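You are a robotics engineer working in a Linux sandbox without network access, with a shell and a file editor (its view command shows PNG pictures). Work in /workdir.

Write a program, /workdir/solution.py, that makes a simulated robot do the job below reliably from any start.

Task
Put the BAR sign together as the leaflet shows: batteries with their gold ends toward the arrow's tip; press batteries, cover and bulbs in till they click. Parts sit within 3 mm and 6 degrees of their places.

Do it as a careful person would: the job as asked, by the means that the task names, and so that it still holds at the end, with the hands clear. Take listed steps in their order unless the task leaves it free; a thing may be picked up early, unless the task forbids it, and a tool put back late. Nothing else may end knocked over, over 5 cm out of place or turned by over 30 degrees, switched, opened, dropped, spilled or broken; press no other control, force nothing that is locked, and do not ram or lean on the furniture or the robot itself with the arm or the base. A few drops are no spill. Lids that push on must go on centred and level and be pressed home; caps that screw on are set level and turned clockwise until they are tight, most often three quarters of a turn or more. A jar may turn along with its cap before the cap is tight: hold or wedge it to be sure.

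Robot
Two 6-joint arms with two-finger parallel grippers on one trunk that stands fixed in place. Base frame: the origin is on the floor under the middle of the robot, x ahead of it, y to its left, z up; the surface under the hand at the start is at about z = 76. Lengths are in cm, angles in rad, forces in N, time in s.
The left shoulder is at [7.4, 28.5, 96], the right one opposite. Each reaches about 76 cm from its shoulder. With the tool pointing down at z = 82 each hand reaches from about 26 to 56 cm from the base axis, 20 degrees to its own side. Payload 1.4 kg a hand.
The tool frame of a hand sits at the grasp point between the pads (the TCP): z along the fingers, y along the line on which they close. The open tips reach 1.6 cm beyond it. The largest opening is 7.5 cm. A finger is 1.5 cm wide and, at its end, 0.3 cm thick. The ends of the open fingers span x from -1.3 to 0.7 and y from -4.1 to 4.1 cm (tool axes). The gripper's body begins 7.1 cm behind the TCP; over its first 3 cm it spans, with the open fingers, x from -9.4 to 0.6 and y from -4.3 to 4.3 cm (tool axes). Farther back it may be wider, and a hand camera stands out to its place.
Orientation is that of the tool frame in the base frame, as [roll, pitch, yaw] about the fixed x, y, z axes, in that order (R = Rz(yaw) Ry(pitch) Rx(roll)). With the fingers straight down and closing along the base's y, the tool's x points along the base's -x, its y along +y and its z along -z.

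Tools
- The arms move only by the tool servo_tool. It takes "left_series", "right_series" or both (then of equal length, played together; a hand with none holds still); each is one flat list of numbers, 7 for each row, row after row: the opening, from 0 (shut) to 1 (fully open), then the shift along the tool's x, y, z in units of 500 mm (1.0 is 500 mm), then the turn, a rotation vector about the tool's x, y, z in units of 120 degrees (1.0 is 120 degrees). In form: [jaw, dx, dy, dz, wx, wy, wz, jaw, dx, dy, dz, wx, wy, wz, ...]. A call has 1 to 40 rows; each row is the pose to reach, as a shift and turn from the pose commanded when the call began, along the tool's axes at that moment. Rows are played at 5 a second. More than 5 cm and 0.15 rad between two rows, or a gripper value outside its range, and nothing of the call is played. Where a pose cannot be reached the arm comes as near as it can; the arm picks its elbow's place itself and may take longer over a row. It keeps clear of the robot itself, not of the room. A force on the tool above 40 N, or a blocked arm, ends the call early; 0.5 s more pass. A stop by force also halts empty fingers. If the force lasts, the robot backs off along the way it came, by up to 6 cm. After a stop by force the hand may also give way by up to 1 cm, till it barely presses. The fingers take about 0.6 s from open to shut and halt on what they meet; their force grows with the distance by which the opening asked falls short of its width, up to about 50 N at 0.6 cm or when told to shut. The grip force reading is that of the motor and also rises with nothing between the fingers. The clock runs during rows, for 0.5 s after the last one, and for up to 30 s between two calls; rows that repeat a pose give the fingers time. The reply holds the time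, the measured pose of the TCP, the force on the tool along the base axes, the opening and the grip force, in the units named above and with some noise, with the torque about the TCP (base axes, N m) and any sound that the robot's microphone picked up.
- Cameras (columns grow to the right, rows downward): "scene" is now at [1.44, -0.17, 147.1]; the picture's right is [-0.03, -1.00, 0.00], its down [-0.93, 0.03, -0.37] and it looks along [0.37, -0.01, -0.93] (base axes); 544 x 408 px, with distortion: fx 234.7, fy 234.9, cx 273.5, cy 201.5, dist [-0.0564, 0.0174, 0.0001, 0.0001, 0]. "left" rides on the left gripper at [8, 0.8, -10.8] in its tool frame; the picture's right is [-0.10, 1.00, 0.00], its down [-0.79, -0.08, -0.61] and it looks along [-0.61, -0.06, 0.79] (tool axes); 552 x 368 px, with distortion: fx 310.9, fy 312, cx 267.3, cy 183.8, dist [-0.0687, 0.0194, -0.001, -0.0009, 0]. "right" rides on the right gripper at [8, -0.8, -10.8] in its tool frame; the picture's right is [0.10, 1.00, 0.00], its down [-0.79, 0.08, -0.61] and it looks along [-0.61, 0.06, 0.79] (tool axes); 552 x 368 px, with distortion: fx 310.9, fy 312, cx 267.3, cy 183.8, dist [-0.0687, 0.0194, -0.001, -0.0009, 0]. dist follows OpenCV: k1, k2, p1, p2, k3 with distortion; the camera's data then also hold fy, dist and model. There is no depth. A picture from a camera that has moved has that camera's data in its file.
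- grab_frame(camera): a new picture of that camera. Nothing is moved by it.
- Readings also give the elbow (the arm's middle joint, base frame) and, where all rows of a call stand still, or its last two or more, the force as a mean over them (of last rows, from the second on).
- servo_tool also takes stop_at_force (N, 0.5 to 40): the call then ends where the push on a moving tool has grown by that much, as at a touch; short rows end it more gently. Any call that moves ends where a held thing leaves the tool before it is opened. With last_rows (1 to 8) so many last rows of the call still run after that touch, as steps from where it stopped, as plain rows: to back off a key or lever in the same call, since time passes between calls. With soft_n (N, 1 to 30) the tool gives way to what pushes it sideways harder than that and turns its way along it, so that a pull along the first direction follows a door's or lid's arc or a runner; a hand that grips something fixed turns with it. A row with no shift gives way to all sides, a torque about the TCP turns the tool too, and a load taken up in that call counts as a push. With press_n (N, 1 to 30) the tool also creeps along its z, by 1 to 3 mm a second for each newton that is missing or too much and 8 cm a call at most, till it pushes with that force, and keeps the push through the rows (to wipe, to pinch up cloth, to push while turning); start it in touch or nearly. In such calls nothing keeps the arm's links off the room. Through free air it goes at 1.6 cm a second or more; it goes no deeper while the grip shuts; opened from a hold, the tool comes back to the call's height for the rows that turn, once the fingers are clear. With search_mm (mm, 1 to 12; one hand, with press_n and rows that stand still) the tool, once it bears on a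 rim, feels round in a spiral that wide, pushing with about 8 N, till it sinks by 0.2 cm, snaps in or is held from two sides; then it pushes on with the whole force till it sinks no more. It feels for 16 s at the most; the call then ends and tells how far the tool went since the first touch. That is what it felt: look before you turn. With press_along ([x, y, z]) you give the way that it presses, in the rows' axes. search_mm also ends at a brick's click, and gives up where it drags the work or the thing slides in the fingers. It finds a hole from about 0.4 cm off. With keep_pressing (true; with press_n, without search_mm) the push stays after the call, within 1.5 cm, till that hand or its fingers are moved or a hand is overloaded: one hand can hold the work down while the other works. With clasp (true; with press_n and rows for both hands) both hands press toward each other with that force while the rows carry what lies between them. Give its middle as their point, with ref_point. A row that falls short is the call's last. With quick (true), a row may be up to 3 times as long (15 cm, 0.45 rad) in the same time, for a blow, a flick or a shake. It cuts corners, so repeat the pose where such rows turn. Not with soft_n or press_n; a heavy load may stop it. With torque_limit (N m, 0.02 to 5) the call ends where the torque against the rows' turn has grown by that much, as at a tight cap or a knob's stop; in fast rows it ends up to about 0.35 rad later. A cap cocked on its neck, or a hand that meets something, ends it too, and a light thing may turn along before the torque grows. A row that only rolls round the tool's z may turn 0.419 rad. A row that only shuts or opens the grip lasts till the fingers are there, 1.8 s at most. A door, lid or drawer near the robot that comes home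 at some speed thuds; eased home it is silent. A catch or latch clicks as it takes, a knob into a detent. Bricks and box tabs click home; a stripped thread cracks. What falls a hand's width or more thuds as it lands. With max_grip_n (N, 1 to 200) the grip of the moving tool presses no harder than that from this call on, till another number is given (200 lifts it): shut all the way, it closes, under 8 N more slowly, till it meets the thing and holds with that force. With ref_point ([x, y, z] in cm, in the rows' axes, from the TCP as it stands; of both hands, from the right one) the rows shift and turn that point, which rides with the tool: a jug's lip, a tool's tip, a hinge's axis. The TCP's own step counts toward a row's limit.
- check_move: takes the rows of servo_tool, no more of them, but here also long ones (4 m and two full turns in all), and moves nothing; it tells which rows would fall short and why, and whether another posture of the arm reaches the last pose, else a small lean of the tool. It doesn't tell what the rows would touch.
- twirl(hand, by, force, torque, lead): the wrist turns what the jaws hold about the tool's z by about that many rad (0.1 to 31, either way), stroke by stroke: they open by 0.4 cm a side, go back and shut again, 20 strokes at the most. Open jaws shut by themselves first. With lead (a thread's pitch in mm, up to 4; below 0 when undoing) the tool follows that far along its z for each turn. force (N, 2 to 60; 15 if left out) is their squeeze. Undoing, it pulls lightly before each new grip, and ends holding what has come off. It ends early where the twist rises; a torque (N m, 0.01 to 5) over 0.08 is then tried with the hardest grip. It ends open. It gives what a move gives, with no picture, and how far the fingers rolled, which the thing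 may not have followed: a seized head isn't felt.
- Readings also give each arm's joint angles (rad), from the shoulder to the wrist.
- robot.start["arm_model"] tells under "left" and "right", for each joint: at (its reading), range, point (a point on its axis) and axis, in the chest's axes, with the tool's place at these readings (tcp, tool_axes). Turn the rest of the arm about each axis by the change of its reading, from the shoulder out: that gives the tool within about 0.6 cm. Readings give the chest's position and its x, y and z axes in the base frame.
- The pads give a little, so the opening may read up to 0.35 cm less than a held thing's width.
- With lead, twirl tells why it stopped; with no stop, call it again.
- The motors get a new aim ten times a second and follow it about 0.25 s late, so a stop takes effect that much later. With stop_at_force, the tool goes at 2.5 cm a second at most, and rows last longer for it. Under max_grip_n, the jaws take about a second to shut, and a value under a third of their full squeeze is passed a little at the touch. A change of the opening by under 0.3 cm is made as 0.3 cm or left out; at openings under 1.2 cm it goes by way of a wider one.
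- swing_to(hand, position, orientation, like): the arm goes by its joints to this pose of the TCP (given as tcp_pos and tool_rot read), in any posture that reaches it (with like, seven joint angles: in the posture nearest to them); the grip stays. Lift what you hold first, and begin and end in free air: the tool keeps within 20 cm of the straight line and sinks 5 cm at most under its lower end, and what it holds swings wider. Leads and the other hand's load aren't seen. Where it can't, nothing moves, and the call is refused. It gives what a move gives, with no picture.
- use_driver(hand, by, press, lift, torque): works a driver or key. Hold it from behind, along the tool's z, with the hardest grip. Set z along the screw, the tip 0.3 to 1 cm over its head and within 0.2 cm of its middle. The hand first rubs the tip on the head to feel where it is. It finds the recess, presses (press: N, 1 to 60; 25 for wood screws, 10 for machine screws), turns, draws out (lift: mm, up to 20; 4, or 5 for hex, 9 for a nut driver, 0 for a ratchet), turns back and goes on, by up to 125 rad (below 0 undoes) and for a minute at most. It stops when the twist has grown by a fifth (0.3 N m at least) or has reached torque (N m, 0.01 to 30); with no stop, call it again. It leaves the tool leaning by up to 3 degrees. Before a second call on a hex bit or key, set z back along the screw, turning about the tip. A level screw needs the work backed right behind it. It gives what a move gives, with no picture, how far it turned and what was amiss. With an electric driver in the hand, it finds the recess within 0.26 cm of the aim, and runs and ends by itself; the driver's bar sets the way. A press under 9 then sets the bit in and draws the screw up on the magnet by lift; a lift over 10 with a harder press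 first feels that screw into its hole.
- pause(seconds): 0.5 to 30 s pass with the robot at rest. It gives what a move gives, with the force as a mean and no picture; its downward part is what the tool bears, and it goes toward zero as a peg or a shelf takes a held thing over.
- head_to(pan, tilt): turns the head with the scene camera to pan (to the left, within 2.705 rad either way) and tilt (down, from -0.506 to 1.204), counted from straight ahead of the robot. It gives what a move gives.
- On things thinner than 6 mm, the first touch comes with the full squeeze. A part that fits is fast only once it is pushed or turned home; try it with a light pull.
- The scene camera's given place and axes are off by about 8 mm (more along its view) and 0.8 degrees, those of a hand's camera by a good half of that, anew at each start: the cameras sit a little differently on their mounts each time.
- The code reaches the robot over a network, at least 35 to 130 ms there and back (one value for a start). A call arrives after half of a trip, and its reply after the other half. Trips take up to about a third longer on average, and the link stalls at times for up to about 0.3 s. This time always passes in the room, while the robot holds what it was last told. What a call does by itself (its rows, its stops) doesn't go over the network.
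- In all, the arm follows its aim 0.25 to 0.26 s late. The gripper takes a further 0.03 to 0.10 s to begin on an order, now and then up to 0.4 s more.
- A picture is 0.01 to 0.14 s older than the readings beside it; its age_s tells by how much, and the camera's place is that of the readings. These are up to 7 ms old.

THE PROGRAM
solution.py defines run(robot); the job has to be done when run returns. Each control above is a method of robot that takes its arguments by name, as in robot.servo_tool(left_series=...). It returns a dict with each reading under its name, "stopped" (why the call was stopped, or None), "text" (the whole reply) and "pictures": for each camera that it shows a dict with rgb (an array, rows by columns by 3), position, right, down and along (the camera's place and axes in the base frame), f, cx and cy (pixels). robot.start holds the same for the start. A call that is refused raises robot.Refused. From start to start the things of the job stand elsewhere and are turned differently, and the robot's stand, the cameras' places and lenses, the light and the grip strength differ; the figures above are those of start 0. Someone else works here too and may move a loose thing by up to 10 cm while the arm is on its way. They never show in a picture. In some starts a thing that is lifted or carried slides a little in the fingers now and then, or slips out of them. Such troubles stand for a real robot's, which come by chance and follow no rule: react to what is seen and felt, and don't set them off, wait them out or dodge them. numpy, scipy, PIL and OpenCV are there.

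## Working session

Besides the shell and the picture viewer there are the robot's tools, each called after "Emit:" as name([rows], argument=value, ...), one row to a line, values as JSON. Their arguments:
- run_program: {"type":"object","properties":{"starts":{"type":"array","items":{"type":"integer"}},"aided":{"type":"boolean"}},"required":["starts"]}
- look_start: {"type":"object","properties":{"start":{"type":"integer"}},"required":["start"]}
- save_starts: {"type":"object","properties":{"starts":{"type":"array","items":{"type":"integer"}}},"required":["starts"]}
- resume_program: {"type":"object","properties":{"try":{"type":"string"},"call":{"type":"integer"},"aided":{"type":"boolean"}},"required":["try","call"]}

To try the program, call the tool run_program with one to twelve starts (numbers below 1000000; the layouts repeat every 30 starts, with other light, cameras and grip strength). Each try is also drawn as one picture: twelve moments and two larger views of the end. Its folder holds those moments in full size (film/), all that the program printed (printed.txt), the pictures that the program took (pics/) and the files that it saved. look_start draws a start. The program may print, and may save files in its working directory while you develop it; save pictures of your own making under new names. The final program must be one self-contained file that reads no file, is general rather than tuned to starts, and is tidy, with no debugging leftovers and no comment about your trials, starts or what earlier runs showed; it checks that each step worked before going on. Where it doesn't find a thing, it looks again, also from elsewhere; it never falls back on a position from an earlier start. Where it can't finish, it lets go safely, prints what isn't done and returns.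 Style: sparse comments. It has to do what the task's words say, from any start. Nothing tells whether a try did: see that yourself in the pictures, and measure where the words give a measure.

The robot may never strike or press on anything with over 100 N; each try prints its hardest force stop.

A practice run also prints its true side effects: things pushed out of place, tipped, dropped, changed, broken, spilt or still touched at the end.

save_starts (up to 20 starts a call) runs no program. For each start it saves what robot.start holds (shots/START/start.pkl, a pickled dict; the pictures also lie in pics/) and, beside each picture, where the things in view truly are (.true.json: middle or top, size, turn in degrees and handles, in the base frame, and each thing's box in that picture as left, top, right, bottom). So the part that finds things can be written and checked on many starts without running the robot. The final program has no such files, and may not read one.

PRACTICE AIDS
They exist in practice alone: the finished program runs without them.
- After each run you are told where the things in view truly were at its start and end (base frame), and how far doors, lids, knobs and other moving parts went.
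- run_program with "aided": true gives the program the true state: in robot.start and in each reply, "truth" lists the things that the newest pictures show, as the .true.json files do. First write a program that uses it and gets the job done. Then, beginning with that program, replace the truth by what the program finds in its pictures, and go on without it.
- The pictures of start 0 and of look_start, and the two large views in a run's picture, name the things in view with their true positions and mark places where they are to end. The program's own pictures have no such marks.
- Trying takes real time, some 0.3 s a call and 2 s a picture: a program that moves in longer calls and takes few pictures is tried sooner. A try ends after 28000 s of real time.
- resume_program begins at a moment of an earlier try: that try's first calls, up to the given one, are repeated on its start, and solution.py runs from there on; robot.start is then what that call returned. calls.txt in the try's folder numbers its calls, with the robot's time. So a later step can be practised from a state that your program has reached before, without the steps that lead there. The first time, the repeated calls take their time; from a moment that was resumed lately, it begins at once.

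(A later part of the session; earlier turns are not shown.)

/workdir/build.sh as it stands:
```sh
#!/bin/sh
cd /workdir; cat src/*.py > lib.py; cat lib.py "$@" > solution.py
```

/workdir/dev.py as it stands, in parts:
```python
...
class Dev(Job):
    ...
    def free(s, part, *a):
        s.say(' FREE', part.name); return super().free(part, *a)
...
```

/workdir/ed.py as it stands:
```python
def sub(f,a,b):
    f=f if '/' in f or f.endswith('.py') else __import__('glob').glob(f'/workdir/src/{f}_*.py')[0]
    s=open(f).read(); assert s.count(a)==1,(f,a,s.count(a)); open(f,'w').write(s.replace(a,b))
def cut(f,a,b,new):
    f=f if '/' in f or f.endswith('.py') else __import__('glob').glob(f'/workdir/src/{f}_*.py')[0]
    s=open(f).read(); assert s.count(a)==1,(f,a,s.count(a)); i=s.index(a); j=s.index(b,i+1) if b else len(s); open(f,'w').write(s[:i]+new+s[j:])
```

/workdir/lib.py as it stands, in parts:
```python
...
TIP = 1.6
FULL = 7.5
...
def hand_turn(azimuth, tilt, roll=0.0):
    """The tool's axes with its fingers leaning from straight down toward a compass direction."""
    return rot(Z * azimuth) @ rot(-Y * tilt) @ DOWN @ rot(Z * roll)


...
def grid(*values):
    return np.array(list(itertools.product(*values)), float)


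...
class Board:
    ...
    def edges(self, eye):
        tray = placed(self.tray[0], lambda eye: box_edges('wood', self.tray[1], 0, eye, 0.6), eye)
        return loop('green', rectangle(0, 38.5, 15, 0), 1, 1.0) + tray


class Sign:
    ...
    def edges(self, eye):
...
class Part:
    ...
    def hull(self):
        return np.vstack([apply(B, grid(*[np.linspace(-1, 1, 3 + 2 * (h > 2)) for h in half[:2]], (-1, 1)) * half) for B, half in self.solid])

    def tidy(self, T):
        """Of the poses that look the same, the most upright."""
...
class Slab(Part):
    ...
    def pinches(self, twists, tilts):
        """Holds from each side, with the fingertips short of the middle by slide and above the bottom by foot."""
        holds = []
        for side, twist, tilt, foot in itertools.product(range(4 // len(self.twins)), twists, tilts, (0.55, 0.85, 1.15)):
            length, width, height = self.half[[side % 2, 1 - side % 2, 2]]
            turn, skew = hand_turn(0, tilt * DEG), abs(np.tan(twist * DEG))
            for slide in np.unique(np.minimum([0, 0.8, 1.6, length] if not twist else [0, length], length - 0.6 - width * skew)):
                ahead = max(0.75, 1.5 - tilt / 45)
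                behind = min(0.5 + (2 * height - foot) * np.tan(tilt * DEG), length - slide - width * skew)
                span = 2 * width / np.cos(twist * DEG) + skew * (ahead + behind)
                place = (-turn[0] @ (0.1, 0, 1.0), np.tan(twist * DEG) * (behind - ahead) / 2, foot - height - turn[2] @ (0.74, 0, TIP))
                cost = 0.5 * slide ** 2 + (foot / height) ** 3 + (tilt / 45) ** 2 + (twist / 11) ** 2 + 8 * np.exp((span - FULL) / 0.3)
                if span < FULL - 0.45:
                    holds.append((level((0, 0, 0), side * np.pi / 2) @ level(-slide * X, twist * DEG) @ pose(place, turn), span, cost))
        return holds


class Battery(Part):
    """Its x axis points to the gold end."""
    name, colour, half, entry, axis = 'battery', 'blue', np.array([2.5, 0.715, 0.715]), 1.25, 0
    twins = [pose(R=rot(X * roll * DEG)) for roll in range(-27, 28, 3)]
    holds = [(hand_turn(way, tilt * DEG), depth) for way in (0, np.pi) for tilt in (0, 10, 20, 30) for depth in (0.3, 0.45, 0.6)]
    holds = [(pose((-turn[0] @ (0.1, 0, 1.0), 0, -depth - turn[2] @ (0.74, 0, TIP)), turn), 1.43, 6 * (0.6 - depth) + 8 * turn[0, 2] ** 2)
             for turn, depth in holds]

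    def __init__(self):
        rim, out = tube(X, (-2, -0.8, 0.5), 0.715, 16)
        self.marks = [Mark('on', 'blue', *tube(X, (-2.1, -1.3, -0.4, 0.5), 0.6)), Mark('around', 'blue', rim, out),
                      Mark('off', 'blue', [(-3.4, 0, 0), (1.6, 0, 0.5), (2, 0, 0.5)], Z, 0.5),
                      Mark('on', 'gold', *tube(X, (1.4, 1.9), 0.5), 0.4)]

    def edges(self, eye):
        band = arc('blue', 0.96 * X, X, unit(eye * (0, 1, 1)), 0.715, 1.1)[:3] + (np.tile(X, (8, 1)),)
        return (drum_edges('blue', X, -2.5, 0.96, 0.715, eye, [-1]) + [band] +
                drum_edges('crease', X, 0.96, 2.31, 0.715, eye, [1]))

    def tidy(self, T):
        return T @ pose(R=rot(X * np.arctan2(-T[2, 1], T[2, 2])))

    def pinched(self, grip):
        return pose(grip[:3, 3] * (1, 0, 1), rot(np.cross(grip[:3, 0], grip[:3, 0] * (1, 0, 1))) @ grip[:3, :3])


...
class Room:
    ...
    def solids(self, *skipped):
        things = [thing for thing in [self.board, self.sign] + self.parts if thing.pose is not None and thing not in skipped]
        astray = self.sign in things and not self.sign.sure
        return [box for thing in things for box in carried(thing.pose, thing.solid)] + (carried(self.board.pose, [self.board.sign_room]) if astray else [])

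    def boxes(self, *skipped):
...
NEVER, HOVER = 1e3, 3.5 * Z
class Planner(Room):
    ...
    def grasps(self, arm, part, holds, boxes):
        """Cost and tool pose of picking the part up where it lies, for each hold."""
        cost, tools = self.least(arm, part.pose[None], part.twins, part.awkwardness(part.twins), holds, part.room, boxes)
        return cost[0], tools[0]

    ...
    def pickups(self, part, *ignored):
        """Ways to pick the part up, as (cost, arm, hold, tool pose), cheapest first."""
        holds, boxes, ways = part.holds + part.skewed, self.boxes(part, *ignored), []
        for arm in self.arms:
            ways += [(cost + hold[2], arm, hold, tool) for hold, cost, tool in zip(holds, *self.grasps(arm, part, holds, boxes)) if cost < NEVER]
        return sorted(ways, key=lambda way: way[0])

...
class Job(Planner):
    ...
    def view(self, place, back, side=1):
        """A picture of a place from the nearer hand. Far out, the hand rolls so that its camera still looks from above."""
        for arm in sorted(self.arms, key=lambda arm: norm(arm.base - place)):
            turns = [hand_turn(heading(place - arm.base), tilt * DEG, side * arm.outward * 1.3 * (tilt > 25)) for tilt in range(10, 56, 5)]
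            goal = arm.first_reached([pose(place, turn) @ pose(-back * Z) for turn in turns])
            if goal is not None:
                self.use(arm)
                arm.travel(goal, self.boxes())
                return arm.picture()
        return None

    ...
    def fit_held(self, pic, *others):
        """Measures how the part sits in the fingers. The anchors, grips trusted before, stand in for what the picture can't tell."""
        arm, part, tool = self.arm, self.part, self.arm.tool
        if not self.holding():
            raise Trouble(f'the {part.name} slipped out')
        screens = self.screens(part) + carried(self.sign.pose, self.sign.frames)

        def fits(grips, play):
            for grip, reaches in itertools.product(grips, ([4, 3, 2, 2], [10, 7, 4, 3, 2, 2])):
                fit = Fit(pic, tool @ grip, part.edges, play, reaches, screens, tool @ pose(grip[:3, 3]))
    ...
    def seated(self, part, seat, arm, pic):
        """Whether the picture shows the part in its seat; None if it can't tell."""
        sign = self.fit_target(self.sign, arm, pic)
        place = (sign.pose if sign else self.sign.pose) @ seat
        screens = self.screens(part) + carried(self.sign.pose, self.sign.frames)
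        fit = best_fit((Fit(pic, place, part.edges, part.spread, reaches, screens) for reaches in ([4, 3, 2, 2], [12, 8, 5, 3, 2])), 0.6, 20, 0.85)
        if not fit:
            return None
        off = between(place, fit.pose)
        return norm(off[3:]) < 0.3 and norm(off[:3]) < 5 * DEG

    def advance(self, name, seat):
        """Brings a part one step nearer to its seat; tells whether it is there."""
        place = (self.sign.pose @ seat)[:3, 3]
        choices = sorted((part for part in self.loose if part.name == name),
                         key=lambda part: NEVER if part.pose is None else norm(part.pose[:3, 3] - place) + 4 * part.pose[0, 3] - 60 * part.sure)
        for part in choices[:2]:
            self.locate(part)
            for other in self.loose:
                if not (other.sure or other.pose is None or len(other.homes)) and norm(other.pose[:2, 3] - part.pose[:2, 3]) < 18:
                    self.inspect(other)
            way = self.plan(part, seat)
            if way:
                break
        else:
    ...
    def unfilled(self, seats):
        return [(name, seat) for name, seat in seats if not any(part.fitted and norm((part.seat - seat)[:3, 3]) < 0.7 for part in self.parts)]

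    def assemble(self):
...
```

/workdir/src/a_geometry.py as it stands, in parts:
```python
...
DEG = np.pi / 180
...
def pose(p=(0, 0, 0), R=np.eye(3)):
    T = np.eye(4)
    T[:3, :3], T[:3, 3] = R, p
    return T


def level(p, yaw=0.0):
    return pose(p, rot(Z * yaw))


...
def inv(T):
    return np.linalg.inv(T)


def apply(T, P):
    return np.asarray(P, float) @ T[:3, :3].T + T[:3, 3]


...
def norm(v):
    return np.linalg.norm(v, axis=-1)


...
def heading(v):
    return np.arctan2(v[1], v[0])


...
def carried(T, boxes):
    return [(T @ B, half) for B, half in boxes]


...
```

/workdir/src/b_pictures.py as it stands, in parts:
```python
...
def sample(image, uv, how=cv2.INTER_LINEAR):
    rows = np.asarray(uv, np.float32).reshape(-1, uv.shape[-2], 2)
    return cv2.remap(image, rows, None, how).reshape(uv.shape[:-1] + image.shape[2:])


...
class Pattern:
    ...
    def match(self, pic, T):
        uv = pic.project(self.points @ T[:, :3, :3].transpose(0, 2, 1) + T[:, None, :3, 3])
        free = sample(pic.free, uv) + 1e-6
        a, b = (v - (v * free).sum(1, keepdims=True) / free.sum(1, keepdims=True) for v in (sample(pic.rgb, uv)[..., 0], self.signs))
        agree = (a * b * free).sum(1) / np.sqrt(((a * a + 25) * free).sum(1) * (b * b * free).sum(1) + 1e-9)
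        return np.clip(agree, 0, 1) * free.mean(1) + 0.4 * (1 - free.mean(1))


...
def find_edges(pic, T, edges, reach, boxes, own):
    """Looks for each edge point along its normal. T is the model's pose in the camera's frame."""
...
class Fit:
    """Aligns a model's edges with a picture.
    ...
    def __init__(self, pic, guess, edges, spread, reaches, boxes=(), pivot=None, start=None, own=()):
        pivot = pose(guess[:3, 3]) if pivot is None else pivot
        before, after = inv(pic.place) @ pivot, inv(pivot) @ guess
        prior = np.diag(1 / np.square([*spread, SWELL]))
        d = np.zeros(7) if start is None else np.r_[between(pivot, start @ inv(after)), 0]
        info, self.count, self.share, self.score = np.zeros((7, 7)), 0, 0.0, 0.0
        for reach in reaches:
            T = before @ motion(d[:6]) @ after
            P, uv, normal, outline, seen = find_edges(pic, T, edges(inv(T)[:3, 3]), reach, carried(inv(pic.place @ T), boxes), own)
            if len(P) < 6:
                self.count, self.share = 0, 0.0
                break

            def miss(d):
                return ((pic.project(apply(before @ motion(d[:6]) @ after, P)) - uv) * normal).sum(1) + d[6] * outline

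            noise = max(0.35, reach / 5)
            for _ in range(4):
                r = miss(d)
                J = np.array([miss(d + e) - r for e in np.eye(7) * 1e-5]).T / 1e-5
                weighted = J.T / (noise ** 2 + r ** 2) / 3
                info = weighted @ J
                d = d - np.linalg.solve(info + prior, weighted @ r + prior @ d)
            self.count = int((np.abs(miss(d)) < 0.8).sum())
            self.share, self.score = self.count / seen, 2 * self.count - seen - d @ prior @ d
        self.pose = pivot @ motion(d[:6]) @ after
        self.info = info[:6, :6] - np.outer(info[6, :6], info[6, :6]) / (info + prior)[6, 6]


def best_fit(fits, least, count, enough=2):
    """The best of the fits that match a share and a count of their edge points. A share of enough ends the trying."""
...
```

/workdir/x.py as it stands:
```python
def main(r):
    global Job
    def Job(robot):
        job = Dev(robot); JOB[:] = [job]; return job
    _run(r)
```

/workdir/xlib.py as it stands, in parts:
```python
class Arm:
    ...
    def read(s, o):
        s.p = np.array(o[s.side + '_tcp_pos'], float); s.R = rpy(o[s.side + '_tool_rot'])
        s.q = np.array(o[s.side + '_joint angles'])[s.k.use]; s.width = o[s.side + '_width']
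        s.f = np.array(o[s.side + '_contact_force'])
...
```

```bash
cd /workdir && python3 - <<'E'
from ed import *
sub('b',"""        a, b = (v - (v * free).sum(1, keepdims=True) / free.sum(1, keepdims=True) for v in (sample(pic.rgb, uv)[..., 0], self.signs))
""","""        shares = free / free.sum(1, keepdims=True)
        a, b = (v - (v * shares).sum(1, keepdims=True) for v in (sample(pic.rgb, uv)[..., 0], self.signs))
""")
sub('b',"""            P, uv, normal, outline, seen = find_edges(pic, T, edges(inv(T)[:3, 3]), reach, carried(inv(pic.place @ T), boxes), own)
""","""            screens = carried(inv(pic.place @ T), boxes)
            P, uv, normal, outline, seen = find_edges(pic, T, edges(inv(T)[:3, 3]), reach, screens, own)
""")
sub('d',"""        return np.vstack([apply(B, grid(*[np.linspace(-1, 1, 3 + 2 * (h > 2)) for h in half[:2]], (-1, 1)) * half) for B, half in self.solid])
""","""        return np.vstack([apply(B, grid(*[np.linspace(-1, 1, 3 + 2 * (h > 2)) for h in half[:2]], (-1, 1)) * half)
                          for B, half in self.solid])
""")
sub('d',"""                place = (-turn[0] @ (0.1, 0, 1.0), np.tan(twist * DEG) * (behind - ahead) / 2, foot - height - turn[2] @ (0.74, 0, TIP))
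                cost = 0.5 * slide ** 2 + (foot / height) ** 3 + (tilt / 45) ** 2 + (twist / 11) ** 2 + 8 * np.exp((span - FULL) / 0.3)
                if span < FULL - 0.45:
                    holds.append((level((0, 0, 0), side * np.pi / 2) @ level(-slide * X, twist * DEG) @ pose(place, turn), span, cost))
""","""                across = np.tan(twist * DEG) * (behind - ahead) / 2
                hand = pose((-turn[0] @ (0.1, 0, 1.0), across, foot - height - turn[2] @ (0.74, 0, TIP)), turn)
                cost = 0.5 * slide ** 2 + (foot / height) ** 3 + (tilt / 45) ** 2 + (twist / 11) ** 2
                cost += 8 * np.exp((span - FULL) / 0.3)
                if span < FULL - 0.45:
                    holds.append((level((0, 0, 0), side * np.pi / 2) @ level(-slide * X, twist * DEG) @ hand, span, cost))
""")
sub('d',"""    holds = [(pose((-turn[0] @ (0.1, 0, 1.0), 0, -depth - turn[2] @ (0.74, 0, TIP)), turn), 1.43, 6 * (0.6 - depth) + 8 * turn[0, 2] ** 2)
             for turn, depth in holds]
""","""    holds = [(pose((-turn[0] @ (0.1, 0, 1.0), 0, -depth - turn[2] @ (0.74, 0, TIP)), turn),
              1.43, 6 * (0.6 - depth) + 8 * turn[0, 2] ** 2) for turn, depth in holds]
""")
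sub('f',"""        astray = self.sign in things and not self.sign.sure
        return [box for thing in things for box in carried(thing.pose, thing.solid)] + (carried(self.board.pose, [self.board.sign_room]) if astray else [])
""","""        solids = [box for thing in things for box in carried(thing.pose, thing.solid)]
        if self.sign in things and not self.sign.sure:
            solids += carried(self.board.pose, [self.board.sign_room])
        return solids
""")
sub('g',"""            ways += [(cost + hold[2], arm, hold, tool) for hold, cost, tool in zip(holds, *self.grasps(arm, part, holds, boxes)) if cost < NEVER]
""","""            grasps = zip(holds, *self.grasps(arm, part, holds, boxes))
            ways += [(cost + hold[2], arm, hold, tool) for hold, cost, tool in grasps if cost < NEVER]
""")
sub('h',"""            turns = [hand_turn(heading(place - arm.base), tilt * DEG, side * arm.outward * 1.3 * (tilt > 25)) for tilt in range(10, 56, 5)]
""","""            way, roll = heading(place - arm.base), side * arm.outward * 1.3
            turns = [hand_turn(way, tilt * DEG, roll * (tilt > 25)) for tilt in range(10, 56, 5)]
""")
sub('h','''"""Measures how the part sits in the fingers. The anchors, grips trusted before, stand in for what the picture can't tell."""''','''"""Measures how the part sits in the fingers. The anchors, grips trusted before, fill in what the picture can't tell."""''')
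sub('h',"""        fit = best_fit((Fit(pic, place, part.edges, part.spread, reaches, screens) for reaches in ([4, 3, 2, 2], [12, 8, 5, 3, 2])), 0.6, 20, 0.85)
""","""        fits = (Fit(pic, place, part.edges, part.spread, reaches, screens) for reaches in ([4, 3, 2, 2], [12, 8, 5, 3, 2]))
        fit = best_fit(fits, 0.6, 20, 0.85)
""")
sub('h',"""        choices = sorted((part for part in self.loose if part.name == name),
                         key=lambda part: NEVER if part.pose is None else norm(part.pose[:3, 3] - place) + 4 * part.pose[0, 3] - 60 * part.sure)
""","""
        def effort(part):
            return NEVER if part.pose is None else norm(part.pose[:3, 3] - place) + 4 * part.pose[0, 3] - 60 * part.sure

        choices = sorted((part for part in self.loose if part.name == name), key=effort)
""")
sub('h',"""        return [(name, seat) for name, seat in seats if not any(part.fitted and norm((part.seat - seat)[:3, 3]) < 0.7 for part in self.parts)]
""","""        filled = [part.seat for part in self.parts if part.fitted]
        return [(name, seat) for name, seat in seats if not any(norm((other - seat)[:3, 3]) < 0.7 for other in filled)]
""")
E
./build.sh; python3 - <<'E'
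import numpy as np,glob
def L(d):
    g={}; exec(''.join(open(f).read() for f in sorted(glob.glob(d+'/*.py'))),g); return g
a,b=L('/workdir/src'),L('/workdir/src_bak_030')
for c in ('Cover','Battery'):
    x,y=a[c](),b[c]()
    print(len(x.holds),len(x.skewed),max(max(np.abs(h[0]-k[0]).max(),abs(h[1]-k[1]),abs(h[2]-k[2])) for h,k in zip(x.holds+x.skewed,y.holds+y.skewed)))
E
./build.sh dev.py x.py
```

```text
360 674 0.0
24 0 0.0
```

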